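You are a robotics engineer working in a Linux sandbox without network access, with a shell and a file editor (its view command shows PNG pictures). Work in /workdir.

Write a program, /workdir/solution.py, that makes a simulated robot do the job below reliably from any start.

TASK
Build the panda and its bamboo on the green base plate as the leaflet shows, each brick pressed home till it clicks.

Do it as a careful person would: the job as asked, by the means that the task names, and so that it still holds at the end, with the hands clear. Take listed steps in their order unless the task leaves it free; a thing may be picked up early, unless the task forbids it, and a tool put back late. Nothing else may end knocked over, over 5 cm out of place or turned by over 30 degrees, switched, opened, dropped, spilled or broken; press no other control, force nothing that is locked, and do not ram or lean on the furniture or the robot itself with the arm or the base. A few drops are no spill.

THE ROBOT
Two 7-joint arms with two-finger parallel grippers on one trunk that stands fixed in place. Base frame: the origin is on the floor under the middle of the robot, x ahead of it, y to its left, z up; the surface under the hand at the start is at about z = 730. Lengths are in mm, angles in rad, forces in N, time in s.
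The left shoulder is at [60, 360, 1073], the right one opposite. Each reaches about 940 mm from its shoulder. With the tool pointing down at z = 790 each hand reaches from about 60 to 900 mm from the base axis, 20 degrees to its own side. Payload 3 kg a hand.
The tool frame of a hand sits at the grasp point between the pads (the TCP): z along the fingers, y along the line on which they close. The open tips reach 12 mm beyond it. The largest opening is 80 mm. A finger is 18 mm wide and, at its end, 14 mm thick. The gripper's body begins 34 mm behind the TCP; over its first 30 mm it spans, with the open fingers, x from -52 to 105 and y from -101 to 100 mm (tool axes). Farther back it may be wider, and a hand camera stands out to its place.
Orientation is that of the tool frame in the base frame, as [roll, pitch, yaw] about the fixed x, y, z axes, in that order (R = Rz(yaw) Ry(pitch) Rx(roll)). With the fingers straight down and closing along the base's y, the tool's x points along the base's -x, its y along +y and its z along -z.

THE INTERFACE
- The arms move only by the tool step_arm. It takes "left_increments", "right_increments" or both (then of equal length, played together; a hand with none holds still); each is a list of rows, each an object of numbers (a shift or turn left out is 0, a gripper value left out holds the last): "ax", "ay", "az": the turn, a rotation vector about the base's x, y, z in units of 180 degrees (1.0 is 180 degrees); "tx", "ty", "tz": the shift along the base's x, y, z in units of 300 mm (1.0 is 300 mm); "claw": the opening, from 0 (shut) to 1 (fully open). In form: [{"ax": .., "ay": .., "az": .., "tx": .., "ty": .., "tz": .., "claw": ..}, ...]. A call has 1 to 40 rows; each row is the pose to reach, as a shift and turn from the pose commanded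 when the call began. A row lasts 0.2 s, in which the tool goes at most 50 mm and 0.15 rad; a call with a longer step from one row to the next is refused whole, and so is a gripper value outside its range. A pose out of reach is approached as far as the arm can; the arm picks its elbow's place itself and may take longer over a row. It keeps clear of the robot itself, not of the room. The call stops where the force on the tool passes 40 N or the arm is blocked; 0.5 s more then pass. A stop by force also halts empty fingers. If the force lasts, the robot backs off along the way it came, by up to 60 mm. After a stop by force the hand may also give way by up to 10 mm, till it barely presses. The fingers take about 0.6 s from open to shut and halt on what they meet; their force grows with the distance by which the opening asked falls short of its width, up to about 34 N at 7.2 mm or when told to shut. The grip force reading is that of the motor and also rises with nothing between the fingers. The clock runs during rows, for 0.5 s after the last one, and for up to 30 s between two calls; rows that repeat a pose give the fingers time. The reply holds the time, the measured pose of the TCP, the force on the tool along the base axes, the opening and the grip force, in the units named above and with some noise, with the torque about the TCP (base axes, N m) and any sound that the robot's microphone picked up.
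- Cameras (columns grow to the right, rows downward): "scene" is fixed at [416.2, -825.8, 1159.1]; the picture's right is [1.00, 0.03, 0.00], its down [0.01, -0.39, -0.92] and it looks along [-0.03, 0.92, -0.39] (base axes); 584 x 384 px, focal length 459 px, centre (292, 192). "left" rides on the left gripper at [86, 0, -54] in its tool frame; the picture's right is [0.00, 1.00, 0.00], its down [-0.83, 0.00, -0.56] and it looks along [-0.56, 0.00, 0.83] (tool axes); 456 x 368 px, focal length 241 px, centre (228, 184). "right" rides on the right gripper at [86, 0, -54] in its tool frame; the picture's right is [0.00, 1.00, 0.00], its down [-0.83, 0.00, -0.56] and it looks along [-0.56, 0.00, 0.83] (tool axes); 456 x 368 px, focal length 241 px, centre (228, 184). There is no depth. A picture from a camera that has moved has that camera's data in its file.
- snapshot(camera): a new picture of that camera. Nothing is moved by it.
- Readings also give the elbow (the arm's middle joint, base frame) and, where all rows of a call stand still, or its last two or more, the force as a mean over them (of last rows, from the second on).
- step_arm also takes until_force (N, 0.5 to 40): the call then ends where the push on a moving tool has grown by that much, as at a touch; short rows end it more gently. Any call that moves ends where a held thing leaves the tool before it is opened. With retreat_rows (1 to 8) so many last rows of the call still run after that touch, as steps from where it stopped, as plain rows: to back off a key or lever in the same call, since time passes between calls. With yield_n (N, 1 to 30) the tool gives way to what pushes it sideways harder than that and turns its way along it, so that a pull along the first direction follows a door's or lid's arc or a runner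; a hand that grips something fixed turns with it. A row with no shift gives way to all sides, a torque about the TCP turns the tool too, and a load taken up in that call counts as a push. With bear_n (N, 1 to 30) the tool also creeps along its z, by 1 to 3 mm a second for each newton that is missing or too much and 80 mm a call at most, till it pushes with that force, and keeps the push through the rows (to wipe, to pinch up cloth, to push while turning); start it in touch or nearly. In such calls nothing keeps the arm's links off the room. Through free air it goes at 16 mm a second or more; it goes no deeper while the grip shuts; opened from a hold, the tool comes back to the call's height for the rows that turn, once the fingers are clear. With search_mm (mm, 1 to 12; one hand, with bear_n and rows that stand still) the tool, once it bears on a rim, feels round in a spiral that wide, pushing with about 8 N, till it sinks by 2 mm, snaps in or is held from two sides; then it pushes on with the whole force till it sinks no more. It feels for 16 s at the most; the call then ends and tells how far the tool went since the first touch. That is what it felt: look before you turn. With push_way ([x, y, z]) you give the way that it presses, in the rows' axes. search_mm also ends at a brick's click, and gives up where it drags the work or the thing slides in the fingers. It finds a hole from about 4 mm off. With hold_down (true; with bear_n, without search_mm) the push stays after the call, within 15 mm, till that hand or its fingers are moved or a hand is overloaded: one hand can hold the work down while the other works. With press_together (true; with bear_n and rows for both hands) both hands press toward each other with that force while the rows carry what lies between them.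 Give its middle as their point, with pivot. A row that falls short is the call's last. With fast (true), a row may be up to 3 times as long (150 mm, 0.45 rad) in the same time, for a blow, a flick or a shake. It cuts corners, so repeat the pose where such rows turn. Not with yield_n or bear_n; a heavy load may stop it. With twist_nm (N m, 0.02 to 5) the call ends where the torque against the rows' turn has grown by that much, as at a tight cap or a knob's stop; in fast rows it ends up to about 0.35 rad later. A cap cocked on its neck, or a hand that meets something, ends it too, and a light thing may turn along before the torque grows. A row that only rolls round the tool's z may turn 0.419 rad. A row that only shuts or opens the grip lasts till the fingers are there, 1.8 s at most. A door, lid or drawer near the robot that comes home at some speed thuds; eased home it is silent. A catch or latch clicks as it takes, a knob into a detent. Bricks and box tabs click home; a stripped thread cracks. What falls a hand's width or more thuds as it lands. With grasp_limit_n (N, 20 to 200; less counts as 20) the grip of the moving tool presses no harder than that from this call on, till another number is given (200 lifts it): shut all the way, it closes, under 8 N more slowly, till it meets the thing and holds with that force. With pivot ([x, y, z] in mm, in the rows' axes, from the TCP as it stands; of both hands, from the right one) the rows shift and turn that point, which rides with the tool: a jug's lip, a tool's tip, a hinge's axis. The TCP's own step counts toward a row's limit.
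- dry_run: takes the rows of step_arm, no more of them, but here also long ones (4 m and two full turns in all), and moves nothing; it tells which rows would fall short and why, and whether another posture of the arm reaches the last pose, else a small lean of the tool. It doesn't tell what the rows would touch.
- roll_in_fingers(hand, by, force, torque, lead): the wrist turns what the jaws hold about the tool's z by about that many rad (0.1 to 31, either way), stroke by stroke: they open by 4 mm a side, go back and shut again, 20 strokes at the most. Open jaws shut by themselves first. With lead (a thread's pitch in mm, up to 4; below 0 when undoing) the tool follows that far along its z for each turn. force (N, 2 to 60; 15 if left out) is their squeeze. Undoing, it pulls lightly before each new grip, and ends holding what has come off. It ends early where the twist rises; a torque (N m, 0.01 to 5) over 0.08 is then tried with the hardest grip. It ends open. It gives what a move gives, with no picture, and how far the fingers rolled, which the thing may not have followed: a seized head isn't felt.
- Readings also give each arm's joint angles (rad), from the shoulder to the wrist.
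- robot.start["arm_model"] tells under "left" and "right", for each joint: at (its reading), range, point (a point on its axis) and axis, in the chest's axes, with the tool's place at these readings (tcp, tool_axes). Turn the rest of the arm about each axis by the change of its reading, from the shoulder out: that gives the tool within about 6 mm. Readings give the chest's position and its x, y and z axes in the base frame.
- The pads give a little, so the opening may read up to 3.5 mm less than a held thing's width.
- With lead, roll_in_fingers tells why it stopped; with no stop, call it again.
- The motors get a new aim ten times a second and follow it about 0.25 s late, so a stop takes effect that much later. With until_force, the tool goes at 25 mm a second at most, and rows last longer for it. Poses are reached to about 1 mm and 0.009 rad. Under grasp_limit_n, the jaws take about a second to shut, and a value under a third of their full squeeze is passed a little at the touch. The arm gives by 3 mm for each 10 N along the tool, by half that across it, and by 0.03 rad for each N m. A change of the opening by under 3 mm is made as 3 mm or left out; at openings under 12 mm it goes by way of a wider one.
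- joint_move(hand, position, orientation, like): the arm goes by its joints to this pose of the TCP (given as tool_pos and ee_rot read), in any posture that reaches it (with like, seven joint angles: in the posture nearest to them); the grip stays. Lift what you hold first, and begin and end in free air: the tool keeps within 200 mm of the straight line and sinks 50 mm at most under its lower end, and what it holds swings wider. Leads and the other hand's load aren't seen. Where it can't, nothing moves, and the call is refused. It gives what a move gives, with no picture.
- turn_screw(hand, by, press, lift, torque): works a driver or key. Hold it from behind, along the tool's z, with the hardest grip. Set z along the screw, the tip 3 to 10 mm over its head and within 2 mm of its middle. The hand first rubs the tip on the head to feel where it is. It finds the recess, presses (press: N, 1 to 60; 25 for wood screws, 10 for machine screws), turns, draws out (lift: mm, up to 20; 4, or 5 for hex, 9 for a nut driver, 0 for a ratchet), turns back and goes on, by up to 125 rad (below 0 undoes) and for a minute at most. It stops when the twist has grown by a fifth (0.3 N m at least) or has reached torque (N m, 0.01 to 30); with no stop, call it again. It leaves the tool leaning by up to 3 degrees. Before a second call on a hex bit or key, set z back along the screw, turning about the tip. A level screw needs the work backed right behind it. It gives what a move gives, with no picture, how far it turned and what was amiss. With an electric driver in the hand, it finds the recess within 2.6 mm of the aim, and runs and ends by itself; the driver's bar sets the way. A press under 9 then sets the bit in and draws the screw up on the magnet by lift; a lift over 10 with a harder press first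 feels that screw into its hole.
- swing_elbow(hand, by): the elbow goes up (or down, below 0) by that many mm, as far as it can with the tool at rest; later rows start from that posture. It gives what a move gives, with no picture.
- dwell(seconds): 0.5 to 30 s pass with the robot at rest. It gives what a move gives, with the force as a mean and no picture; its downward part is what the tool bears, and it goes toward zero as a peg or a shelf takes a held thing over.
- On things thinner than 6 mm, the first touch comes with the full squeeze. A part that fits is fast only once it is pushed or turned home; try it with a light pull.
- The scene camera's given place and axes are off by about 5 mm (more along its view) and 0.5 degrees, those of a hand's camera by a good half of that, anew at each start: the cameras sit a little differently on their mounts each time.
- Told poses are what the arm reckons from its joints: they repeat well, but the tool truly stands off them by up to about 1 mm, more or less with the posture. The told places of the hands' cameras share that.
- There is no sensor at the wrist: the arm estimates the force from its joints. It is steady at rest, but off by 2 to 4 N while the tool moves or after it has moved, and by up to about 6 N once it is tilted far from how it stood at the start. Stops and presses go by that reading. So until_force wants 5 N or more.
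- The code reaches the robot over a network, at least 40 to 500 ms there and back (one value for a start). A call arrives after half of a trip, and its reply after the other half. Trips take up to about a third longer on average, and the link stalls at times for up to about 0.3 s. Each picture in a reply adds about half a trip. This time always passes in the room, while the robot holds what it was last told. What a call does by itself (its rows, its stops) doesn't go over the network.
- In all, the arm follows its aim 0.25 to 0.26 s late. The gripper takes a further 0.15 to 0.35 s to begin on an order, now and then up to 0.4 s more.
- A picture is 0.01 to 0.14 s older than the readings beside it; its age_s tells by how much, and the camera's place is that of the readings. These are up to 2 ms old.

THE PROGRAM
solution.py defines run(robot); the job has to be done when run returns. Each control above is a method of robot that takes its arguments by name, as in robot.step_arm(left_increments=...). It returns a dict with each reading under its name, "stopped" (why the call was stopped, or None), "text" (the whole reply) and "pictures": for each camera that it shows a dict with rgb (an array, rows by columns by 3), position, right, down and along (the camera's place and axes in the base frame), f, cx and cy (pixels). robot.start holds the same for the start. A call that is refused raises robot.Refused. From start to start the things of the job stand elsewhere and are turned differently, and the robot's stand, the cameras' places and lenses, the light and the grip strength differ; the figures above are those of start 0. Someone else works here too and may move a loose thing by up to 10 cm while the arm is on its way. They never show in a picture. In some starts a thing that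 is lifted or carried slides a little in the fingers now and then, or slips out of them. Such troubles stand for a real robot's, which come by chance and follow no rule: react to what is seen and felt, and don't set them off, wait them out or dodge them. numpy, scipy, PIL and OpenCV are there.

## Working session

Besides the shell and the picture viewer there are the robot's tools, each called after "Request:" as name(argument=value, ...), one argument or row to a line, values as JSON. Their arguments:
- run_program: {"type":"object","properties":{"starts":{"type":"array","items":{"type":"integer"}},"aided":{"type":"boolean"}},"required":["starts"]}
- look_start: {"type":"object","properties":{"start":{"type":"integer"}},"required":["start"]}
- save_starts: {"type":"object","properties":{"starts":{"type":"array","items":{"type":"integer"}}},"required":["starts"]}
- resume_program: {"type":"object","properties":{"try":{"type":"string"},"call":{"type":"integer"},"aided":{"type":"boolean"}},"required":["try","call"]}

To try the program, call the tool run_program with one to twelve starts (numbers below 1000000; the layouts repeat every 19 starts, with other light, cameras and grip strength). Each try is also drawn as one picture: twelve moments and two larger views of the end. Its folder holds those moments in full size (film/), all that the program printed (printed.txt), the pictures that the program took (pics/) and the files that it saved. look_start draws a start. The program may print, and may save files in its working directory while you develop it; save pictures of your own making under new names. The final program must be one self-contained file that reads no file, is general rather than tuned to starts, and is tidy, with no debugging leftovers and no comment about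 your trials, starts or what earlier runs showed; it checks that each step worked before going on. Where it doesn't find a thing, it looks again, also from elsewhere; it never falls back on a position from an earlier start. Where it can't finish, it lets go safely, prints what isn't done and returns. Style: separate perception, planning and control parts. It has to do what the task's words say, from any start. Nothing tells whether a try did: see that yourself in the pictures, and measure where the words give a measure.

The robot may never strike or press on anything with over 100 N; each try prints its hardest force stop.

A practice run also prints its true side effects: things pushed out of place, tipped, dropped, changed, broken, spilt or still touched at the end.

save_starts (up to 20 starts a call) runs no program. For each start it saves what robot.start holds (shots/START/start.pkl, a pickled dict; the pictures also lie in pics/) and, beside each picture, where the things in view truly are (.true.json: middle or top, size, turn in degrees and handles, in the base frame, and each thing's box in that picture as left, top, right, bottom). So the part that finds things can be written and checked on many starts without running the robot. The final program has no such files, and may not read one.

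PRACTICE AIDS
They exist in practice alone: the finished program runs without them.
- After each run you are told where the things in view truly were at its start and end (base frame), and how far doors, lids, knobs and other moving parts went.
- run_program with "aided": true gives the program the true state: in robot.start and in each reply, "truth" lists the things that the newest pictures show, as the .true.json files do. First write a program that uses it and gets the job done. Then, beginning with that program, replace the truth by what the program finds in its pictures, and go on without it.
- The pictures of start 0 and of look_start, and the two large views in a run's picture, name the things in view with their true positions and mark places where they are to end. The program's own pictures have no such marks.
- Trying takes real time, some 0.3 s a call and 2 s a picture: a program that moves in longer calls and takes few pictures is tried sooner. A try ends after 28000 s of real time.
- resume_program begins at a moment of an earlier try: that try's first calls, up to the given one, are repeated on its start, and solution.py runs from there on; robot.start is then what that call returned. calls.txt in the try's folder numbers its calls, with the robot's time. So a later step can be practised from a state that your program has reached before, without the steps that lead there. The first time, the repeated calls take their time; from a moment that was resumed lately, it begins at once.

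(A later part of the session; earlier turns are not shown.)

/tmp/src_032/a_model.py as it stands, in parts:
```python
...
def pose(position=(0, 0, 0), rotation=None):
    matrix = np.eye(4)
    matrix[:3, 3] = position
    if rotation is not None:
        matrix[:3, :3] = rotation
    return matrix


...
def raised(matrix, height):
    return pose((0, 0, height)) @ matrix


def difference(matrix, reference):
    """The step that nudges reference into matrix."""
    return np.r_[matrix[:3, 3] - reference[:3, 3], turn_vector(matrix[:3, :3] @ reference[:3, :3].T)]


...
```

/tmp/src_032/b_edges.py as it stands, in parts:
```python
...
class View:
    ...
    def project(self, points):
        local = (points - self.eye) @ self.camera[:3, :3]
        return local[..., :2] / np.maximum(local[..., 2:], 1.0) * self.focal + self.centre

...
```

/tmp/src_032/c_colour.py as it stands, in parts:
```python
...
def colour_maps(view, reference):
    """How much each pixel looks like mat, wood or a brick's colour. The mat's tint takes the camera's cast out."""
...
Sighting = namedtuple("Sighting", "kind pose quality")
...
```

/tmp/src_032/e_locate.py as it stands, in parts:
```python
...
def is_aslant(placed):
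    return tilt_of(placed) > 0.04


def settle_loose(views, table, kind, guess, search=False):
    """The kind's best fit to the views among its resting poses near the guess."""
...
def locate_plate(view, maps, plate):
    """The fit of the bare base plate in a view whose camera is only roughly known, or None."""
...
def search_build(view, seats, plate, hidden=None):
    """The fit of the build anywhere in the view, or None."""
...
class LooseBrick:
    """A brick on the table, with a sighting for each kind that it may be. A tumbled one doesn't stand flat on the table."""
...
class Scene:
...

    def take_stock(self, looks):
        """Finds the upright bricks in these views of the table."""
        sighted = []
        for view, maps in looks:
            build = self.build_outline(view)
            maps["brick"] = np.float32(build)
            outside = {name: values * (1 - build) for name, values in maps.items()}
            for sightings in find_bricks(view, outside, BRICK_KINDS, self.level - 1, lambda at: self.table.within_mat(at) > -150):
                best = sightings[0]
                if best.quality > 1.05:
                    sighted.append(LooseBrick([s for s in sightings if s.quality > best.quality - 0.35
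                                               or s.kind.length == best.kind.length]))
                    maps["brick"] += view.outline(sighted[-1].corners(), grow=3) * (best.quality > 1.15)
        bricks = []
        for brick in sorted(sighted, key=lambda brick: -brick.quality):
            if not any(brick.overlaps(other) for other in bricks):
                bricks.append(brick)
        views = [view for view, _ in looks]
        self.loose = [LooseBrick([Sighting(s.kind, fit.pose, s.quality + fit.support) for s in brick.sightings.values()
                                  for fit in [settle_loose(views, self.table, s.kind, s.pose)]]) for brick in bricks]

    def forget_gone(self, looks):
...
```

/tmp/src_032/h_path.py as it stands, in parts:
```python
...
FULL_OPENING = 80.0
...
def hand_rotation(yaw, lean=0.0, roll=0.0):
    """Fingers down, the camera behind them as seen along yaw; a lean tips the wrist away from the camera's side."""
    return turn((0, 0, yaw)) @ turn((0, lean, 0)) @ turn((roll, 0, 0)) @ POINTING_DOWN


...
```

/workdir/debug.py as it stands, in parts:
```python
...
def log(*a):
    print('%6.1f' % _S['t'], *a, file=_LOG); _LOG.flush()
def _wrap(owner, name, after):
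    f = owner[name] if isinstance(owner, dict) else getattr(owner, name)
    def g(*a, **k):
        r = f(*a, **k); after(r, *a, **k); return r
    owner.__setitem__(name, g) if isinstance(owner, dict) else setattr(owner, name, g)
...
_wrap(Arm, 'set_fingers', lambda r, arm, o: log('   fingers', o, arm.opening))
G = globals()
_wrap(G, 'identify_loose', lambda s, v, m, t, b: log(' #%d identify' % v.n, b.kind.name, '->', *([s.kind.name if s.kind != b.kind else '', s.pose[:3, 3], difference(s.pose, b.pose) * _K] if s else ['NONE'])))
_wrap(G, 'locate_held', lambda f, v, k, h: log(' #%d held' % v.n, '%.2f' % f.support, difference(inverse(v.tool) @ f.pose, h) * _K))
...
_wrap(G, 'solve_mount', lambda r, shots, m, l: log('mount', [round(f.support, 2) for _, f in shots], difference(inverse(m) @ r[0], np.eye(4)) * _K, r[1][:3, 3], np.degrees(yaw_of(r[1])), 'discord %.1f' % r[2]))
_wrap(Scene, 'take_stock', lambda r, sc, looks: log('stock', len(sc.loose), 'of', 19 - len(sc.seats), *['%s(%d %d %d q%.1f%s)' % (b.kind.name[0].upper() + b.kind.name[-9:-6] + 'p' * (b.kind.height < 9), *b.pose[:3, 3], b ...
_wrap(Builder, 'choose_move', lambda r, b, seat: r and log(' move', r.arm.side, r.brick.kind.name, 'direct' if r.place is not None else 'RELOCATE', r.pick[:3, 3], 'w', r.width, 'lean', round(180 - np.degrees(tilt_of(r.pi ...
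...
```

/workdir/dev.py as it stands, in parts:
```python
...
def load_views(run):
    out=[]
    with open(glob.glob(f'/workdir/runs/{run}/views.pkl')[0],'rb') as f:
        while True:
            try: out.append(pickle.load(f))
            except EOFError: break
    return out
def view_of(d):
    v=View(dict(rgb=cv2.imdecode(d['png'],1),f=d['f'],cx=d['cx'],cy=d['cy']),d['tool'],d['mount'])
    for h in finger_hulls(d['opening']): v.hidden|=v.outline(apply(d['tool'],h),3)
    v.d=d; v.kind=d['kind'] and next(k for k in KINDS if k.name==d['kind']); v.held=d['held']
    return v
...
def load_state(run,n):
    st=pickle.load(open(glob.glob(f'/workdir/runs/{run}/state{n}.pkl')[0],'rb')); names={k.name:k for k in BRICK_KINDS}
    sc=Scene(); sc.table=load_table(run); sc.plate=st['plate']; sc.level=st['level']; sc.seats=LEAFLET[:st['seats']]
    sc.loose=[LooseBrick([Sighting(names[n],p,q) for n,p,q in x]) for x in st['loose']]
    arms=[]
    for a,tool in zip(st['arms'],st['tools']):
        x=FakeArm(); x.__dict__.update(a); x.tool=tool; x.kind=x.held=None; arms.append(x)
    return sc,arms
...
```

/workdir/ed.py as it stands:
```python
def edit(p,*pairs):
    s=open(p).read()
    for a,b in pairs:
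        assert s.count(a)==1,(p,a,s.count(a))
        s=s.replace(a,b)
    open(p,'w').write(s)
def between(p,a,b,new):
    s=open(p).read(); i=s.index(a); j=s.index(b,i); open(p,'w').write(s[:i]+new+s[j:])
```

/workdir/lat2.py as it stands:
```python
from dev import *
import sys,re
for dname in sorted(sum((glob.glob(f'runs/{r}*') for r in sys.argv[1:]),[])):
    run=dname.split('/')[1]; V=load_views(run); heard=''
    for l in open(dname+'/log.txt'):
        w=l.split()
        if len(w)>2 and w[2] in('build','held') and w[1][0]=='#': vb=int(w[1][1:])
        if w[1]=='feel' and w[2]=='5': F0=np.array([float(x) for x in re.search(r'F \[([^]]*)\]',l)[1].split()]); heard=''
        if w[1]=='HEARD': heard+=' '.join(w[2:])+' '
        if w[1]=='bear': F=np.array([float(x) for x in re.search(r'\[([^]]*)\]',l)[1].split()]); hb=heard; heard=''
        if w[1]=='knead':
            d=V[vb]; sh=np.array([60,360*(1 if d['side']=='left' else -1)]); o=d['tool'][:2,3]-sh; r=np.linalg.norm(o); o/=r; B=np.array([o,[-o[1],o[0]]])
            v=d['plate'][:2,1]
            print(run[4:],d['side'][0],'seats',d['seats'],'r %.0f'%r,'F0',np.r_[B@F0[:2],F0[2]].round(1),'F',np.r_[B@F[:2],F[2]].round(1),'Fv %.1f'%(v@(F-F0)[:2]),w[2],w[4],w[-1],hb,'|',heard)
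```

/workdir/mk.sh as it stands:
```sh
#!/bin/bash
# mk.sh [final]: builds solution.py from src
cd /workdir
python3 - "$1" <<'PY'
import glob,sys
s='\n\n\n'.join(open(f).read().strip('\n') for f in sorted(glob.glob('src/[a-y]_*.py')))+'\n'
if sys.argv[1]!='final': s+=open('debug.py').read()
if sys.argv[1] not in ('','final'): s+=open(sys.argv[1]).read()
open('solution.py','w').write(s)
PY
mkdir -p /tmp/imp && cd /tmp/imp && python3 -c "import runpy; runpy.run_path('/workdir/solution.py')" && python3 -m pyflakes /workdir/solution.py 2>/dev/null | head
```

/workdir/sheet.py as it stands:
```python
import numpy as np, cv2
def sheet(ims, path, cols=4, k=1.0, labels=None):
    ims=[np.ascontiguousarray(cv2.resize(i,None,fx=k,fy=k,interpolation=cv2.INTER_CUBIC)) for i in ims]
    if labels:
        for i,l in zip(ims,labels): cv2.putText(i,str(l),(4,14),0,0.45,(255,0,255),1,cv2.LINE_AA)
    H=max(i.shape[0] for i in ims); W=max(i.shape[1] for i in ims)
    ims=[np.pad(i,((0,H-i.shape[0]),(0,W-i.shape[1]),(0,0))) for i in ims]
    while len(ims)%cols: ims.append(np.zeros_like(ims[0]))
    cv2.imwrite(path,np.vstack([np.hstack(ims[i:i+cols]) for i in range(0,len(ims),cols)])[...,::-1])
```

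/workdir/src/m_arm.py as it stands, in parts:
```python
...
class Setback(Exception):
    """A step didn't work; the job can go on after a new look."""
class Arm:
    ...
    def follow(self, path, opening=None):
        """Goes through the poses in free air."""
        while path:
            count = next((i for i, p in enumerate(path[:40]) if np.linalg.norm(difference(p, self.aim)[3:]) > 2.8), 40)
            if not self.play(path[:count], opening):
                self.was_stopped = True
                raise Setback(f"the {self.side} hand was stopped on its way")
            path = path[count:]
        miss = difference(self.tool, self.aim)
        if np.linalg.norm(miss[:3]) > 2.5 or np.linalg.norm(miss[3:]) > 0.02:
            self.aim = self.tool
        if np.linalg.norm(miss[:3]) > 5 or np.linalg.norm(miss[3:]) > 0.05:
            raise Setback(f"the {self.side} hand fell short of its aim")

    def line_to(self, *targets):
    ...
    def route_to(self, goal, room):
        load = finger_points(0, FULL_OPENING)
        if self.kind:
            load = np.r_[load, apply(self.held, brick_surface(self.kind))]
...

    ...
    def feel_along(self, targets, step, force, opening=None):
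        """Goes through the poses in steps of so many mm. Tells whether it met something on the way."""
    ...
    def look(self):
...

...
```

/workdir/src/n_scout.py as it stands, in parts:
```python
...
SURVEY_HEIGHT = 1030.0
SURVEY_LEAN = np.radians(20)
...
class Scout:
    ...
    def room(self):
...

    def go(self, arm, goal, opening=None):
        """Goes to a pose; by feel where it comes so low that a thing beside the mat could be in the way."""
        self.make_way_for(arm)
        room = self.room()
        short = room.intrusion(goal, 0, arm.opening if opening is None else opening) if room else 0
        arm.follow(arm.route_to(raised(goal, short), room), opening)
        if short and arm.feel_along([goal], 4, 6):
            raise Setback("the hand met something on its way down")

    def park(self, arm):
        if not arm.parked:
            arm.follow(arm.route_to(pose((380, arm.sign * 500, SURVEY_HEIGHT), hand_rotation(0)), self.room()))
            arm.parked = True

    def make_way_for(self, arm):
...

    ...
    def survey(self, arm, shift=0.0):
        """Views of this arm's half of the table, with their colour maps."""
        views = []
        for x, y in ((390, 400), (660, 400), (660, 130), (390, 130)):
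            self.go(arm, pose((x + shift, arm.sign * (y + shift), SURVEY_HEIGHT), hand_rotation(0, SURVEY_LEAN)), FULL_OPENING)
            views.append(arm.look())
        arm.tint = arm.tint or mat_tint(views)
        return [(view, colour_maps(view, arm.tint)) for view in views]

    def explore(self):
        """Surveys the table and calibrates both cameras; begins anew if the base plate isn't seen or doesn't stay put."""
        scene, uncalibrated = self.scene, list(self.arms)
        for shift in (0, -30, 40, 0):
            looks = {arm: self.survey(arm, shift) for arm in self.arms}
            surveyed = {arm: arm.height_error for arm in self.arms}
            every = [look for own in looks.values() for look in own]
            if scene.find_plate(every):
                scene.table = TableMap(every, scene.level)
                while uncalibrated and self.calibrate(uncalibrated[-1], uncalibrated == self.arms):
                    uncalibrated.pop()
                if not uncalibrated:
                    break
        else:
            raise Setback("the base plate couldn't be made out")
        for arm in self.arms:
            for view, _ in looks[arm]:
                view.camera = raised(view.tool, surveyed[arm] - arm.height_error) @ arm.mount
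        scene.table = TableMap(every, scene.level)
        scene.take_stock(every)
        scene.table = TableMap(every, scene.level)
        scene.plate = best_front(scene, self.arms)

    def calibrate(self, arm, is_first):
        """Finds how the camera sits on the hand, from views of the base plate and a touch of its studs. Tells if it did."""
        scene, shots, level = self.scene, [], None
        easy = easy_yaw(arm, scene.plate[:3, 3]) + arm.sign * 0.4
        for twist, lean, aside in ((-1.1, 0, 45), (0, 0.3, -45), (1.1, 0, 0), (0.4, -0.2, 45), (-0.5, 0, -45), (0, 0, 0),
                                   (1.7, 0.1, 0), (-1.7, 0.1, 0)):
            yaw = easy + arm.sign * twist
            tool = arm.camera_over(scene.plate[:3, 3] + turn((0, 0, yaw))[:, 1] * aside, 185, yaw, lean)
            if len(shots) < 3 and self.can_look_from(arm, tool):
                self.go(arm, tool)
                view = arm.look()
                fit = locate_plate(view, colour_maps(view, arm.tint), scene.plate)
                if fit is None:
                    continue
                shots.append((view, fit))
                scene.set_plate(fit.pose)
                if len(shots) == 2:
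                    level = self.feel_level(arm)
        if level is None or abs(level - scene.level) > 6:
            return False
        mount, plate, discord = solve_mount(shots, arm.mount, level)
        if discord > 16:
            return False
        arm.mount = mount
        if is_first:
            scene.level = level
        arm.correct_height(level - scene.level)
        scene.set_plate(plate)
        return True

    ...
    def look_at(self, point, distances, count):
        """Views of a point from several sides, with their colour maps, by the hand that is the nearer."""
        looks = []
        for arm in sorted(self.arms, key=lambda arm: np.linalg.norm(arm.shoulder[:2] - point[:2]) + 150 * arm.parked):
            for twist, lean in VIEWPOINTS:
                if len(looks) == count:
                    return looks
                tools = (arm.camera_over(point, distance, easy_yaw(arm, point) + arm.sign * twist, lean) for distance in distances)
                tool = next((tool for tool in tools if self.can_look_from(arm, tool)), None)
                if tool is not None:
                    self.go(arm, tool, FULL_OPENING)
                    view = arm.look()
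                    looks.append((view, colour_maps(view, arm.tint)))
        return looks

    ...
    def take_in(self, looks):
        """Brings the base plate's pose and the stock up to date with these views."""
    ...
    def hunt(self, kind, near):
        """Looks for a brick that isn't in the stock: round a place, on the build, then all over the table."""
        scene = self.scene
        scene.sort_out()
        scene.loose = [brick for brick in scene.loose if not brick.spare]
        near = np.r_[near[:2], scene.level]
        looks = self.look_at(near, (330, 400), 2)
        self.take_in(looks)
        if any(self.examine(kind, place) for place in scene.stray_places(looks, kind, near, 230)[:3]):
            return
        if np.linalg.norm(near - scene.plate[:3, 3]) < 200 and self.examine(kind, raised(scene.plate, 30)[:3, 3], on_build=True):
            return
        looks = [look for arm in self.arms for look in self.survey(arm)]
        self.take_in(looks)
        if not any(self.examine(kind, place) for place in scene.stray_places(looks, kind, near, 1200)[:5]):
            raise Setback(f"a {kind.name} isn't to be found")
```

```bash
cd /workdir && rm -f v/*.png; cat > t.py <<'E'
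from dev import *
import sys
vs=load_views('033_start54')
ims=[]
for n in (35,37,38,39,40,41):
    v=view_of(vs[n]); p=v.project(np.array([[398,5,750.]]))[0].astype(int)
    x0=np.clip(p[0]-75,0,456-150); y0=np.clip(p[1]-75,0,368-150)
    ims.append(cv2.resize(v.rgb[y0:y0+150,x0:x0+150],None,fx=3,fy=3,interpolation=cv2.INTER_CUBIC))
im=np.vstack([np.hstack(ims[:3]),np.hstack(ims[3:])])
cv2.imwrite('v/a.png',im[...,::-1])
E
python3 t.py; ./lg 033_start54 0 1 200 | grep -v unreachable | head -70
```

```text
 74.7 == seat 0 white 2x2 cpu 33 17:57:25 call 47
 74.7 SHUTIN [('white 1x2', array([327., 10]))]
 74.7 move right white 1x2 RELOCATE [321.5 10.3 755.9] w 16.0 lean 16 up [0 0 1]
 98.5 #14 identify white 1x2 -> [326.8 10.9 735.9] [-0.1 0.9 -1.4 15.7 -29.4 28.7]
 102.1 feel 7 free
 103.5 laying [0 0 1] True lean 0 [-0 0 10]
 106.8 feel 5 touch
 108.8 move right white 2x2 direct [556.2 -222 755.8] w 32.0 lean 0 up [0 0 1]
 112.6 #15 identify white 2x2 -> [556.3 -221.7 736.3] [0.1 0.3 0 -0 -0.2 -4.4]
 115.7 feel 7 free
 123.0 SETBACK xxxxDROP 60 60
 132.1 #16 build 0.46 [0.1 0.7 -0.5 0.1 0.1 0.8]
 132.1 strays white 2x2 [16, 17] near [477.5 -76.8 736.2] 230 [500.2 -66.5 750.1] [387.3 -39.3 749.5]
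 146.0 strays white 2x2 [18, 19, 20] near [500.2 -66.5 750.1] 80 [496.5 -64.2 750.8]
 146.0 stray fit white 2x2 [496.5 -64.2 750.8] ('1.04', array([501.4, -61.1, 750.4]), 'z', array([-0.1, 0.1, -10 ]))
 146.0 EXAMINE True False
 153.0 move left white 2x2 RELOCATE [495.1 -65.5 759 ] w 32.0 lean 41 up [0 -1 -0]
 161.4 feel 7 free
 162.6 laying [0 -1 -0] False lean 30 [9.5 -0 -3.2]
 171.7 feel 5 free
 182.2 #22 build 0.77 [1 -1.1 0.1 -0.2 -0.1 -3.1]
 182.2 strays white 2x2 [21, 22] near [450.6 -73.4 736.2] 230 [455 -75.5 749.5] [389 -43 751.2]
 195.9 strays white 2x2 [23, 24, 25] near [455 -75.5 749.5] 80 [458.3 -76.1 750.8] [390.2 -41.3 749.4]
 195.9 stray fit white 2x2 [458.3 -76.1 750.8] ('1.12', array([453.6, -74.1, 752.3]), 'z', array([9.7, -2.5, -0 ]))
 195.9 stray fit white 2x2 [390.2 -41.3 749.4] None
 195.9 EXAMINE True False
 195.9 move left white 2x2 RELOCATE [457.9 -75.2 762.7] w 32.0 lean 52 up [-0 0 1]
 206.9 feel 7 free
 208.6 laying [-0 0 1] False lean 24 [2.4 0 9.7]
 215.2 feel 5 touch
 226.0 #27 build 0.74 [0.3 -0.1 0.3 -0.5 -0 0.6]
 226.0 strays white 2x2 [26, 27] near [474.4 -57.6 736.2] 230 [475.3 -58.1 748.8] [389.7 -42.6 754.8]
 240.0 strays white 2x2 [28, 29, 30] near [475.3 -58.1 748.8] 80 [475.5 -58.6 748.6] [400 -44 756.2]
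 240.0 stray fit white 2x2 [475.5 -58.6 748.6] ('1.30', array([475.1, -58 , 745.7]), 'z', array([0.1, -0 , 10 ]))
 240.0 stray fit white 2x2 [400 -44 756.2] None
 240.0 EXAMINE True False
 240.0 move left white 2x2 direct [475.2 -58 755.6] w 32.0 lean 0 up [0 0 1]
 248.0 #31 identify white 2x2 -> [475.2 -58.2 736.2] [0.1 -0.3 0.1 -0.7 -6.3 -4 ]
 250.9 feel 7 free
 253.9 #32 held 0.72 [-0.1 -0.1 -0.9 -0.8 0 1 ]
 253.9 #32 build 0.81 [-0.3 -0.6 -0 -0.4 0.6 -1.2]
 255.7 feel 7 free rel [-0.8 0.4 9 ] [-2.8 -4.8 0.7]
 256.5 lower_onto [1.4 0.5 0.7] rel [0.6 0.1 7.7] [-2.8 -4.8 0.7]
 259.7 feel 19.2 touch rel [0.2 -0 0 ] [-2.8 -4.8 0.7]
 262.1 == seat 1 black 2x4 cpu 56 18:01:58 call 147
 262.1 move left black 2x4 direct [514 231.7 755.8] w 64.0 lean 0 up [0 0 1]
 264.5 #33 identify black 2x4 -> [514.1 231.8 736.1] [0.1 0.2 -0.2 0 -0.3 11.2]
 267.5 feel 7 free
 272.6 #34 held 0.70 [-0.1 -0.2 -0.2 1.4 0.2 -1.7]
 272.6 #34 build 0.77 [-0.6 -0.4 -0.2 -1 1.4 0.4]
 274.9 feel 7 free rel [-0.4 0.4 8.8] [6 0.2 6.6]
 275.6 lower_onto [1.1 1 0.6] rel [0.6 -0.3 7.9] [4 0.2 -2.4]
 279.3 feel 27.0 touch rel [0.7 0.2 0.3] [9 4.2 -6.4]
```

View /workdir/v/a.png

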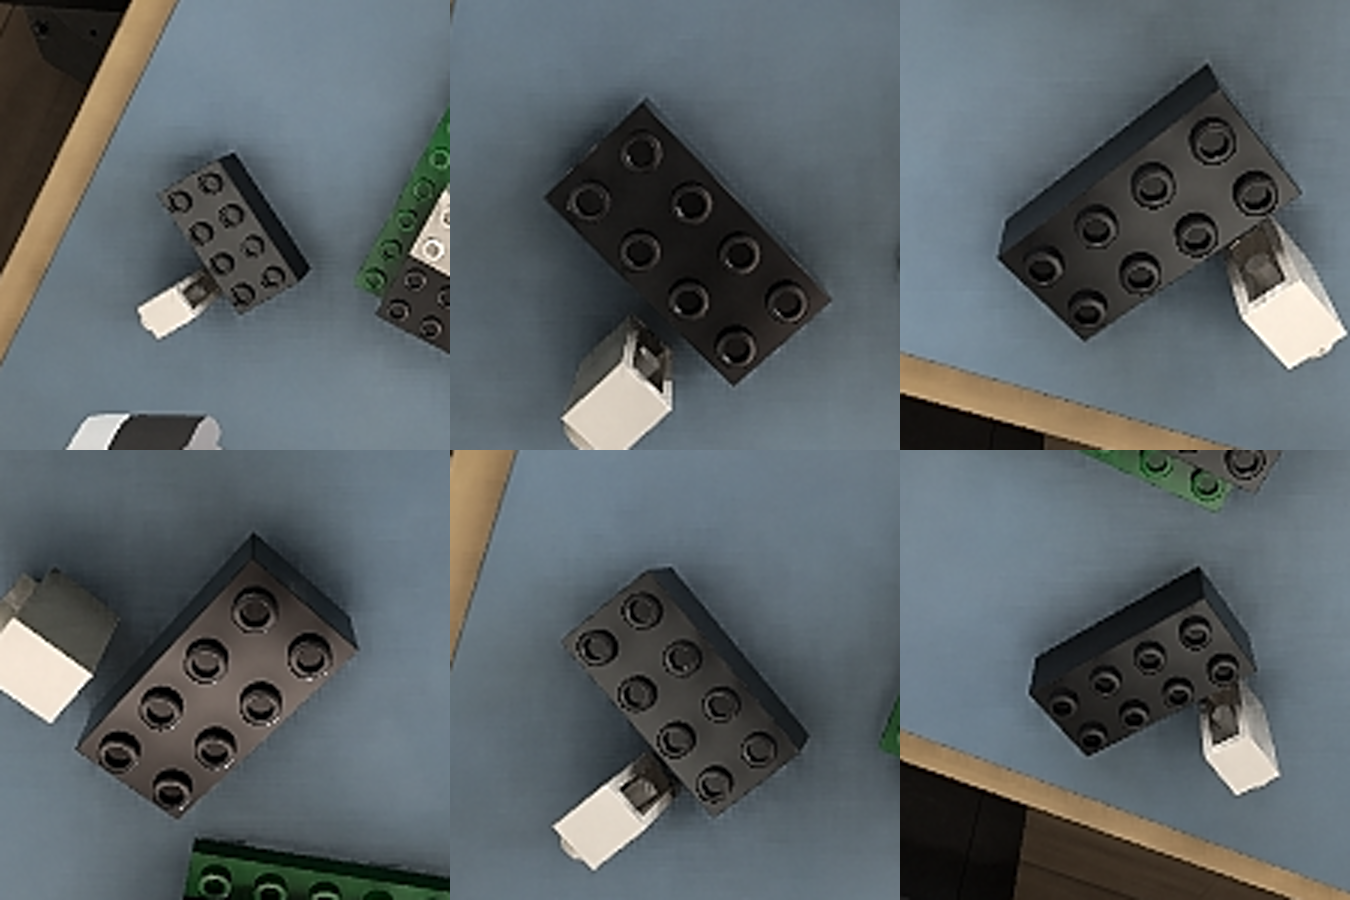

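```bash
cd /workdir && grep -B6 -A4 "STOP" runs/033_start46/log.txt runs/033_start58/log.txt | cut -c1-220 | sed 's/runs\/033_//' | head -70; python3 lat2.py 033 | tail -15
```

```text
start46/log.txt- 400.3    feel 35 free left [1.9 1.2 7.6] F [-1.1  0.3 22.2] w 30.8 rel [-0.5  0.3  1.3] [  3.6 -18.5  -0.1]
start46/log.txt- 401.4     press_held [0.7 2.7 3.2] rel [-0.3  0.6  1.3] [  3.6 -17.5   0.9]
start46/log.txt- 401.4  #44 held 0.70 [ 0.   0.  -0.  -0.8 -0.2 -0.1]
start46/log.txt- 403.3    fingers 39.8 39.8
start46/log.txt- 407.8    feel 5 touch left [-0.3  0.2  6.7] F [ 1.  -0.4 -0.6] w 0.0
start46/log.txt- 410.5    HEARD click
start46/log.txt: 410.5    STOP stopped in row 3 (right hand): the force on the tool passed its limit at 40 N (the readings are from after the stop); the commanded pose is now the measured one
start46/log.txt- 410.5     bear [ 0.3 -0.3  4.5]
start46/log.txt- 412.0    knead 30.0 h 0.1 [ 0.3 -0.   0. ] lean 0
start46/log.txt- 412.0    tipheight 0.1 7 0 owed 0
start46/log.txt- 412.0 == seat 8 white 2x2 brick cpu 70 18:07:40 call 231
--
start58/log.txt- 178.8  #28 held 0.56 [ 0.3  0.  -0.3 -0.9  0.1 -0.8]
start58/log.txt- 178.8  #28 build 0.70 [ 0.2  0.7 -0.2 -1.8  0.3  5. ]
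start58/log.txt- 181.0    feel 7 free left [-0.7 -0.2 -0.9] F [ 0.8 -0.1 -0.7] w 62.6 rel [-0.4  0.8  8.1] [-9.4 -4.7 -4.6]
start58/log.txt- 181.8     lower_onto [ 1.1 -1.2 -2.2] rel [-1.1 -0.7  9.1] [ 6.6  6.5 -2.7]
start58/log.txt- 182.7     lower_onto [ 0.4 -1.1 -0.9] rel [-0.6  0.3  6.7] [ 1.6 -2.7 -2.7]
start58/log.txt- 185.4    HEARD click
start58/log.txt: 185.4    STOP stopped in row 11 (left hand): the force on the tool passed its limit at 40 N (the readings are from after the stop); the commanded pose is now the measured one
start58/log.txt- 185.4    feel 27.0 touch left [ 2.8 -1.7 12.7] F [ 1.3 -1.1 -0.9] w 62.6 rel [-0.3  0.6  0.5] [ 4.6  0.3 -1.7]
start58/log.txt- 187.0    fingers 71.6 71.6
start58/log.txt- 187.8 == seat 3 white 2x4 brick cpu 43 18:00:35 call 122
start58/log.txt- 187.8  move left white 2x4 brick direct [660.4 370.  756.1] w 32.0 lean 0 up [0. 0. 1.]
start58 l seats 16 r 503 F0 [ 1.6  0.  -0.3] F [ 1.9  2.1 29.9] Fv -1.6 30.0 0.2 0  | 
start58 l seats 16 r 454 F0 [ 0.4  0.5 -1.3] F [ 1.1 -1.4 18.6] Fv 0.4 18.0 -0.0 21 click  | 
start58 l seats 18 r 454 F0 [-0.1 -0.1 -1.3] F [ 1.4 -1.9 17.8] Fv -0.4 18.0 -0.1 21  | 
start59 l seats 4 r 616 F0 [-1.2  1.6  1.2] F [-0.8  3.3 18. ] Fv -1.4 18.0 0.1 0 click  | 
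start59 l seats 5 r 579 F0 [-0.9  1.5  0.3] F [ 3.   3.  17.4] Fv -4.1 18.0 0.1 0 click  | 
start59 r seats 7 r 573 F0 [0.7 0.4 1.7] F [ 0.9  0.8 31.2] Fv 0.1 30.0 0.2 0 click  | 
start59 l seats 10 r 554 F0 [-2.8  1.5  2.7] F [ 0.8  4.3 17. ] Fv -4.6 18.0 -0.2 0  | 
start59 r seats 13 r 569 F0 [1.8 2.3 0.8] F [ 3.4  0.8 29.6] Fv -2.2 30.0 0.3 0 click  | 
start59 l seats 15 r 547 F0 [-0.6  0.   0.9] F [-2.5  5.  19.5] Fv -1.3 18.0 -0.2 0 click  | 
start60 l seats 3 r 624 F0 [ 0.9 -0.1  0.7] F [-0.2 -1.8 27.9] Fv 1.1 26.4 0.2 0 click  | 
start60 l seats 5 r 580 F0 [-0.1 -0.2  0.5] F [ 1.5  0.2 16.2] Fv 0.2 18.0 0.2 0 click  | 
start60 r seats 7 r 525 F0 [-0.7  1.4  1.8] F [ 1.1  1.7 31.2] Fv -1.6 30.0 -0.1 0 click  | 
start60 r seats 13 r 521 F0 [-0.9  0.8  2. ] F [-1.4  0.3 30.9] Fv 0.7 30.0 0.0 0 click  | 
start60 r seats 14 r 541 F0 [-1.5  0.1  1.3] F [-4.1  1.2 31.1] Fv 1.5 30.0 -0.1 0 click  | 
start60 r seats 14 r 541 F0 [-1.9 -0.1  1.9] F [ 2.6 -2.2 19.1] Fv -2.3 18.0 -0.1 0 click  | 
```

```bash
cd /workdir && cat src/a_model.py src/c_colour.py
```

```text
"""Builds the brick panda and its bamboo on the green base plate, as the leaflet shows.

Parts: the bricks and the leaflet's steps; perception (colour maps, edge models fitted to the hand
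cameras' pictures); planning (grips, clearances, reach); control (arm moves, picking, pressing).
Lengths are in mm, angles in rad, forces in N; poses are 4 x 4 matrices in the base frame.
"""
import re
from collections import Counter, namedtuple
from contextlib import suppress
from copy import copy
from functools import cached_property, lru_cache
from heapq import heappop, heappush
from itertools import islice, product

import cv2
import numpy as np
from scipy.optimize import least_squares, linear_sum_assignment
from scipy.spatial.transform import Rotation

# ======================================================================================
# The bricks and the leaflet
# ======================================================================================

PITCH = 16.0
BRICK_HEIGHT = 19.2
PLATE_HEIGHT = 6.4
PLAY = 0.1                  # a brick's side stands this far inside its grid cell
STUD_RADIUS = 4.7
BORE_RADIUS = 2.8
STUD_HEIGHT = 4.2

# A kind's own frame: origin in the middle of its underside, x along its length, z up.
Kind = namedtuple("Kind", "name colour length width height")
BASE_PLATE = Kind("green base plate", "green", 10, 6, PLATE_HEIGHT)
WHITE_PLATE = Kind("white 2x2 plate", "white", 2, 2, PLATE_HEIGHT)
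WHITE_1X2 = Kind("white 1x2 brick", "white", 2, 1, BRICK_HEIGHT)
WHITE_2X2 = Kind("white 2x2 brick", "white", 2, 2, BRICK_HEIGHT)
WHITE_2X4 = Kind("white 2x4 brick", "white", 4, 2, BRICK_HEIGHT)
WHITE_2X6 = Kind("white 2x6 brick", "white", 6, 2, BRICK_HEIGHT)
BLACK_1X2 = Kind("black 1x2 brick", "black", 2, 1, BRICK_HEIGHT)
BLACK_2X2 = Kind("black 2x2 brick", "black", 2, 2, BRICK_HEIGHT)
BLACK_2X4 = Kind("black 2x4 brick", "black", 4, 2, BRICK_HEIGHT)
BLACK_2X6 = Kind("black 2x6 brick", "black", 6, 2, BRICK_HEIGHT)
GREEN_2X2 = Kind("green 2x2 brick", "green", 2, 2, BRICK_HEIGHT)
ORANGE_2X2 = Kind("orange 2x2 brick", "orange", 2, 2, BRICK_HEIGHT)

# A box with studs, square to the axes of the body that it belongs to.
Block = namedtuple("Block", "colour x y z columns rows height")


# A brick's place in the leaflet: its first stud from the plate's left and from its front, its layer,
# and whether its length runs from front to back.
Seat = namedtuple("Seat", "step kind column row layer crosswise", defaults=[False])
LEAFLET = (
    Seat(2, WHITE_2X2, 2, 3, 0),
    Seat(3, BLACK_2X4, 0, 1, 0, True), Seat(3, BLACK_2X4, 4, 1, 0, True),
    Seat(4, WHITE_2X4, 1, 3, 1), Seat(4, WHITE_PLATE, 0, 1, 1), Seat(4, WHITE_PLATE, 4, 1, 1),
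    Seat(5, BLACK_2X6, 0, 3, 2),
    Seat(6, WHITE_2X6, 0, 3, 3),
    Seat(7, WHITE_2X2, 2, 3, 4), Seat(7, BLACK_1X2, 1, 3, 4, True), Seat(7, BLACK_1X2, 4, 3, 4, True),
    Seat(8, WHITE_1X2, 0, 3, 4, True), Seat(8, WHITE_1X2, 5, 3, 4, True),
    Seat(9, WHITE_2X6, 0, 3, 5),
    Seat(10, BLACK_2X2, 0, 3, 6), Seat(10, BLACK_2X2, 4, 3, 6),
    Seat(11, GREEN_2X2, 8, 1, 0), Seat(11, ORANGE_2X2, 8, 1, 1), Seat(11, GREEN_2X2, 8, 1, 2),
)
PANDA_BODY = tuple(seat for seat in LEAFLET if seat.row == 3 and seat.layer > 0)     # the narrow stack over the legs
BRICK_KINDS = sorted({seat.kind for seat in LEAFLET})


def own_block(kind):
    return Block(kind.colour, 0.0, 0.0, 0.0, kind.length, kind.width, kind.height)


def seat_block(seat):
    """The seated brick in the base plate's frame."""
    kind = seat.kind
    columns, rows = (kind.width, kind.length) if seat.crosswise else (kind.length, kind.width)
    return Block(kind.colour, (seat.column + (columns - BASE_PLATE.length) / 2) * PITCH,
                 (seat.row + (rows - BASE_PLATE.width) / 2) * PITCH, PLATE_HEIGHT + seat.layer * BRICK_HEIGHT,
                 columns, rows, kind.height)


def seat_pose(seat):
    block = seat_block(seat)
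    return flat_pose(block.x, block.y, block.z, np.pi / 2 * seat.crosswise)


def build_blocks(seats):
    return (own_block(BASE_PLATE), *map(seat_block, seats))


def half_size(kind):
    return np.array([kind.length, kind.width]) * PITCH / 2


def full_size(kind):
    """Length, width and height with the studs."""
    return np.r_[2 * half_size(kind), kind.height + STUD_HEIGHT]


def is_thin(kind):
    return kind.height == PLATE_HEIGHT


def symmetry(kind):
    return np.pi / 2 if kind.length == kind.width else np.pi


# ======================================================================================
# Geometry
# ======================================================================================

UP = np.array([0.0, 0.0, 1.0])


def turn(vector):
    return Rotation.from_rotvec(vector).as_matrix()


def turn_vector(matrix):
    return Rotation.from_matrix(matrix[:3, :3]).as_rotvec()


def pose(position=(0, 0, 0), rotation=None):
    matrix = np.eye(4)
    matrix[:3, 3] = position
    if rotation is not None:
        matrix[:3, :3] = rotation
    return matrix


def flat_pose(x, y, z, yaw):
    return pose((x, y, z), turn((0, 0, yaw)))


def inverse(matrix):
    return pose(-matrix[:3, :3].T @ matrix[:3, 3], matrix[:3, :3].T)


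def apply(matrix, points):
    return np.asarray(points, float) @ matrix[:3, :3].T + matrix[:3, 3]


def nudged(matrix, step):
    """The pose shifted by step[:3] and turned about its origin by step[3:], in the outer frame's axes."""
    return pose(matrix[:3, 3] + step[:3], turn(step[3:]) @ matrix[:3, :3])


def raised(matrix, height):
    return pose((0, 0, height)) @ matrix


def difference(matrix, reference):
    """The step that nudges reference into matrix."""
    return np.r_[matrix[:3, 3] - reference[:3, 3], turn_vector(matrix[:3, :3] @ reference[:3, :3].T)]


def is_near(matrix, reference):
    step = difference(matrix, reference)
    return np.linalg.norm(step[:3]) < 6 and np.linalg.norm(step[3:]) < 0.1


def yaw_of(matrix):
    return np.arctan2(matrix[1, 0], matrix[0, 0])


def tilt_of(matrix):
    return np.arccos(np.clip(matrix[2, 2], -1, 1))


def wrapped(angle, period=2 * np.pi):
    return (angle + period / 2) % period - period / 2


def unit(vector):
    return vector / np.linalg.norm(vector)


def swing_between(start, end):
    """The shortest turn, as a vector, that takes one direction into the other."""
    axis = np.cross(start, end)
    return axis * np.arctan2(np.linalg.norm(axis), np.dot(start, end)) / max(np.linalg.norm(axis), 1e-9)


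def box_corners(low, high):
    return np.array(list(product(*zip(low, high))), float)


def box_surface(low, high, spacing):
    axes = [np.linspace(a, b, int(np.ceil((b - a) / spacing)) + 1) for a, b in zip(low, high)]
    grid = np.stack(np.meshgrid(*axes), -1).reshape(-1, 3)
    return grid[((grid == low) | (grid == high)).any(1)]


@lru_cache(maxsize=None)
def brick_surface(kind):
    """Points all over a brick, in its own frame."""
    half = half_size(kind)
    studs = half - PITCH / 2 + STUD_RADIUS
    return np.r_[box_surface((*-half, 0), (*half, kind.height), 8),
                 box_surface((*-studs, kind.height), (*studs, kind.height + STUD_HEIGHT), 8)]


# ======================================================================================
# Perception: colours, and finding loose bricks
# ======================================================================================

def ramp(values, zero, one):
    return np.clip((values - zero) / (one - zero), 0, 1).astype(np.float32)


def tints(rgb):
    """Warmth (red over blue), greenness and brightness of each pixel, as logarithms."""
    red, green, blue = cv2.split(np.log(cv2.GaussianBlur(rgb.astype(np.float32), (0, 0), 0.8) + 4))
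    return red - blue, green - (red + blue) / 2, green


def mat_tint(views, near=None):
    """Warmth and greenness of the mat in these views: the bluest of the large, even patches."""
    warmth, greenness = (np.concatenate([tints(v.rgb)[i][v.hidden == 0] for v in views]) for i in (0, 1))
    plain = np.abs(greenness) < 0.2
    counts, bins = np.histogram(warmth[plain], 150, (-1.5, 1.5))
    counts = np.convolve(counts, [1, 2, 3, 2, 1], "same") / 3
    middles = bins[:-1] + 0.01
    if near is None:
        first = middles[np.argmax(counts > 0.35 * counts.max())]
        counts = counts * (middles < first + 0.15)
    else:
        counts = counts * (np.abs(middles - near[0]) < 0.12)
        if counts.max() < 0.05 * len(warmth):
            return near
    mat = plain & (np.abs(warmth - middles[counts.argmax()]) < 0.05)
    return float(np.median(warmth[mat])), float(np.median(greenness[mat]))


def colour_maps(view, reference):
    """How much each pixel looks like mat, wood or a brick's colour. The mat's tint takes the camera's cast out."""
    warmth, greenness, brightness = tints(view.rgb)
    reference = mat_tint([view], reference)
    warmth, greenness = warmth - reference[0], greenness - reference[1]
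    shown = view.hidden == 0
    mat = (np.abs(warmth) < 0.17) & (np.abs(greenness) < 0.07) & shown
    wood = (warmth > 0.58) & (warmth < 1.2) & (greenness > -0.05) & (greenness < 0.2) & shown
    ground = mat | wood
    if not ground.any():
        ground = shown
    ground = ground & (brightness > np.median(brightness[ground]) - 0.9)
    for _ in range(2):
        small = cv2.resize(np.dstack([brightness * ground, ground]).astype(np.float32), None, fx=0.25, fy=0.25,
                           interpolation=cv2.INTER_AREA)
        small = cv2.GaussianBlur(small, (0, 0), 5) + 0.01 * cv2.GaussianBlur(small, (0, 0), 25) + 1e-5 * small.mean((0, 1))
        light = brightness - cv2.resize(small[..., 0] / small[..., 1], brightness.shape[::-1])
        ground = ground & (light > -0.45)
    green = ramp(greenness - 0.25 * np.maximum(warmth - 0.5, 0), 0.1, 0.2)
    orange = ramp(warmth, 1.1, 1.35) * ramp(light, -1.2, -0.8)
    grey = ramp(warmth, 0.12, 0.22) * ramp(warmth, 0.62, 0.5) * ramp(greenness, -0.14, -0.08)
    white = np.maximum(grey * ramp(light, -0.45, -0.1), ramp(light, 0.2, 0.35) * ramp(warmth, 0.62, 0.5))
    black = np.maximum(grey * ramp(light, 0.0, -0.25), ramp(light, -0.5, -0.8))
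    maps = {"mat": mat & ground, "wood": wood & ground, "green": green, "orange": orange,
            "white": white * (1 - green), "black": black * (1 - green) * (1 - orange)}
    return {name: np.float32(values * shown) for name, values in maps.items()}


def colour_at(view, maps, colour, point):
    """How much of a colour the view shows round a point."""
    return float(window(maps[colour], np.round(view.project(point)) - 10, (21, 21)).mean())


def stray_patches(view, maps, kind, known, level):
    """The map of the kind's colour, cut down to patches that aren't known, aren't too large and lie on the table."""
    colour = cv2.morphologyEx(maps[kind.colour] * (1 - known), cv2.MORPH_OPEN, disc(2))
    count, labels, stats, middles = cv2.connectedComponentsWithStats(np.uint8(colour > 0.3))
    surroundings = np.maximum(maps["mat"] + maps["wood"], known)
    kept = np.zeros(count, np.float32)
    for label in range(1, count):
        depth = (view.on_level(middles[label], level) - view.eye) @ view.camera[:3, 2]
        extent = stats[label, [cv2.CC_STAT_WIDTH, cv2.CC_STAT_HEIGHT]].max() * depth / view.focal
        if extent < 1.6 * np.linalg.norm(full_size(kind)) + 10:
            kept[label] = surroundings[inside_and_ring(np.uint8(labels == label))[1]].mean() > 0.3
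    return colour * kept[labels]


Sighting = namedtuple("Sighting", "kind pose quality")


def loose_model(kind):
    return edge_model((own_block(kind),), 2.5 if kind is BASE_PLATE else 1.5)


def outline_quality(view, maps, kind, placed):
    """How well the kind's outline at this pose parts its colour from the surroundings, and how much of those is bare."""
    outline = view.outline(apply(placed, loose_model(kind).corners()))
    inside, ring = inside_and_ring(outline)
    inside, ring = inside & (view.hidden == 0), ring & (view.hidden == 0)
    if inside.sum() < 10 or ring.sum() < 10:
        return 0.0, 0.0
    colour = maps[kind.colour]
    return colour[inside].mean() - colour[ring].mean(), (maps["mat"] + maps["wood"])[ring].mean()


def judge(view, maps, kind, guess, spread):
    """Fits a kind near a guess. The quality adds up edges and outline; a true brick gets over 1."""
    fit = fit_pose(loose_model(kind), [view], guess, spread, reaches=(1.8, 1.3, 1.0, 0.8))
    return Sighting(kind, fit.pose, fit.support + outline_quality(view, maps, kind, fit.pose)[0])


def explain_patch(view, maps, patch, kinds, level):
    """The sightings of all kinds that could lie in a patch of their colour, the likeliest first."""
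    rows, columns = np.nonzero(patch)
    middle = np.array([columns.min() + columns.max(), rows.min() + rows.max()]) / 2
    extent = max(np.ptp(rows), np.ptp(columns)) / 2
    region = maps[kinds[0].colour] * cv2.dilate(patch, np.ones((7, 7), np.uint8))
    sightings = []
    for kind in kinds:
        model = loose_model(kind)
        x, y, _ = view.on_level(middle, level + kind.height * 0.6)
        area = view.outline(apply(flat_pose(x, y, level, 0), model.corners())).sum()
        if not 0.5 < len(rows) / max(area, 1) < 9:
            continue
        radius = int(np.clip(extent - 0.4 * np.sqrt(area), 4, 60))
        step = min(0.2, 0.45 / kind.length)
        matches = [slide_to_match(view, model, flat_pose(x, y, level, yaw), radius, region)
                   for yaw in np.arange(0, symmetry(kind), step)]
        _, guess = max(matches, key=lambda match: match[0])
        sightings.append(judge(view, maps, kind, guess, [3, 3, 3, 0.05, 0.05, 0.1]))
    return sorted(sightings, key=lambda s: -s.quality)


def find_bricks(view, maps, kinds, level, wanted=lambda place: True):
    """All upright bricks of these kinds in a view: for each, its sightings as the kinds that it may be."""
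    found = []
    for colour in sorted({kind.colour for kind in kinds}):
        alike = [kind for kind in kinds if kind.colour == colour]
        mask = cv2.morphologyEx(np.uint8(maps[colour] > 0.4), cv2.MORPH_CLOSE, np.ones((2, 2), np.uint8))
        for _ in range(3):
            mask = cv2.morphologyEx(mask, cv2.MORPH_OPEN, np.ones((4, 4), np.uint8))
            count, labels, _, middles = cv2.connectedComponentsWithStats(mask)
            for label in range(1, count):
                patch = np.uint8(labels == label)
                ring = inside_and_ring(patch)[1] & (view.hidden == 0)
                bare = (maps["mat"] + maps["wood"])[ring].sum() / max(ring.sum(), 1)
                sightings = []
                if bare > 0.3 and wanted(view.on_level(middles[label], level + 10)):
                    sightings = explain_patch(view, maps, patch, alike, level)
                if not sightings or sightings[0].quality < 0.9:
                    mask[patch > 0] = 0
                    continue
                corners = apply(sightings[0].pose, loose_model(sightings[0].kind).corners())
                mask[view.outline(corners, grow=2) > 0] = 0
                if view.shows(view.project(corners), margin=2).all():
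                    found.append(sightings)
    return found
```

```bash
cd /workdir && cp -r src /tmp/src_033 && cat > t.py <<'E'
from ed import *
edit('src/m_arm.py',
('''        """Goes through the poses in free air."""''','''        """Goes through the poses in free air. Tells whether the arm reached the last."""'''),
('''        if np.linalg.norm(miss[:3]) > 5 or np.linalg.norm(miss[3:]) > 0.05:
            raise Setback(f"the {self.side} hand fell short of its aim")
''','''        return np.linalg.norm(miss[:3]) < 5 and np.linalg.norm(miss[3:]) < 0.05
'''))
edit('src/n_scout.py',
('''        arm.follow(arm.route_to(raised(goal, short), room), opening)
        if short and arm.feel_along([goal], 4, 6):
            raise Setback("the hand met something on its way down")

    def park(self, arm):
        if not arm.parked:
            arm.follow(arm.route_to(pose((380, arm.sign * 500, SURVEY_HEIGHT), hand_rotation(0)), self.room()))
            arm.parked = True
''','''        if not arm.follow(arm.route_to(raised(goal, short), room), opening):
            raise Setback(f"the {arm.side} hand fell short of its aim")
        if short and arm.feel_along([goal], 4, 6):
            raise Setback("the hand met something on its way down")

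    def look_from(self, arm, tool):
        """The view from this pose, or from as near to it as the arm gets."""
        self.make_way_for(arm)
        arm.follow(arm.route_to(tool, self.room()), None if arm.kind else FULL_OPENING)
        return arm.look()

    def park(self, arm):
        for x, y in ((380, 500), (520, 480)):
            arm.parked = arm.parked or arm.follow(arm.route_to(pose((x, arm.sign * y, SURVEY_HEIGHT), hand_rotation(0)), self.room()))
        if not arm.parked:
            raise Setback(f"the {arm.side} hand didn't get out of the way")
'''),
('''        views = []
        for x, y in ((390, 400), (660, 400), (660, 130), (390, 130)):
            self.go(arm, pose((x + shift, arm.sign * (y + shift), SURVEY_HEIGHT), hand_rotation(0, SURVEY_LEAN)), FULL_OPENING)
            views.append(arm.look())
''','''        views = [self.look_from(arm, pose((x + shift, arm.sign * (y + shift), SURVEY_HEIGHT), hand_rotation(0, SURVEY_LEAN)))
                 for x, y in ((390, 400), (660, 400), (660, 130), (390, 130))]
'''),
('''                self.go(arm, tool)
                view = arm.look()
                fit = locate_plate(''','''                view = self.look_from(arm, tool)
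                fit = locate_plate('''),
('''                    self.go(arm, tool, FULL_OPENING)
                    view = arm.look()
''','''                    view = self.look_from(arm, tool)
'''),
('''                self.go(arm, tool)
                view = arm.look()
                fit = search_build(''','''                view = self.look_from(arm, tool)
                fit = search_build('''),
('''        looks = [look for arm in self.arms for look in self.survey(arm)]
        self.take_in(looks)
''','''        looks = [look for arm in self.arms for look in self.survey(arm)]
        self.take_in(looks)
        scene.check_stock(looks)
'''))
edit('src/e_locate.py',
('''    def take_stock(self, looks):
        """Finds the upright bricks in these views of the table."""''','''    def upright_bricks(self, looks):
        """The upright loose bricks in these views of the table. Their outlines are added to the colour maps."""'''),
('''        self.loose = [LooseBrick([Sighting(s.kind, fit.pose, s.quality + fit.support) for s in brick.sightings.values()
                                  for fit in [settle_loose(views, self.table, s.kind, s.pose)]]) for brick in bricks]
''','''        return [LooseBrick([Sighting(s.kind, fit.pose, s.quality + fit.support) for s in brick.sightings.values()
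                            for fit in [settle_loose(views, self.table, s.kind, s.pose)]]) for brick in bricks]

    def check_stock(self, looks):
        """Keeps of the stock only what these views of the whole table show again."""
        seen = self.upright_bricks(looks)
        self.loose = [brick for brick in self.loose if any(
            brick.kind in other.sightings and np.linalg.norm((other.pose - brick.pose)[:3, 3]) < 8 for other in seen)]
'''))
edit('src/n_scout.py',('scene.take_stock(every)','scene.loose = scene.upright_bricks(every)'))
edit('debug.py',("""_wrap(Scene, 'take_stock', lambda r, sc, looks: log('stock', len(sc.loose), 'of'""","""_wrap(Scene, 'upright_bricks', lambda r, sc, looks: log('stock', len(r), 'of'"""),
("if is_aslant(b.pose) else '') for b in sc.loose]))","if is_aslant(b.pose) else '') for b in r]))"),
("G = globals()\n","_wrap(Arm, 'follow', lambda r, arm, path, opening=None: r or log('   SHORT', arm.side, difference(arm.tool, path[-1]) * _K, arm.tool[:3, 3]))\nG = globals()\n"))
E
python3 t.py; cat > t.py <<'E'
from dev import *
for run,rng,n in (('033_start54',range(46,54),2),('033_start49',range(63,71),10)):
    vs=load_views(run); sc,arms=load_state(run,n)
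    looks=[(v,colour_maps(v,v.d['tint'])) for v in map(view_of,[vs[i] for i in rng])]
    before=list(sc.loose); t=time.time()
    sc.check_stock(looks); print(run,len(before),len(sc.loose),[(b.kind.name,b.pose[:3,3]) for b in before if b not in sc.loose],time.time()-t)
    print([(b.kind.name,b.pose[:3,3].round(),round(b.quality,2)) for b in sc.upright_bricks(looks) if not any(np.linalg.norm((o.pose-b.pose)[:3,3])<8 for o in sc.loose)])
E
python3 t.py
```

```text
033_start54 16 15 [('white 1x2 brick', array([406.11, -20.97, 736.2 ]))] 8.373234748840332
[('black 2x4 brick', array([402.,   2., 736.]), np.float64(2.02)), ('white 1x2 brick', array([397., -36., 736.]), np.float64(1.41))]
033_start49 8 8 [] 3.9308769702911377
[('black 1x2 brick', array([284., 368., 736.]), np.float64(2.26))]
```

```bash
cd /workdir && ./mk.sh && tail -5 solution.py && grep -c "x PUSH" solution.py
```

```text
    try: _build0(b)
    except Exception:
        import traceback; log('CRASH', traceback.format_exc()); print(traceback.format_exc()[-600:]); raise
    log('== seat 19 end 2x2 x')
Builder.build = _build1
0
```

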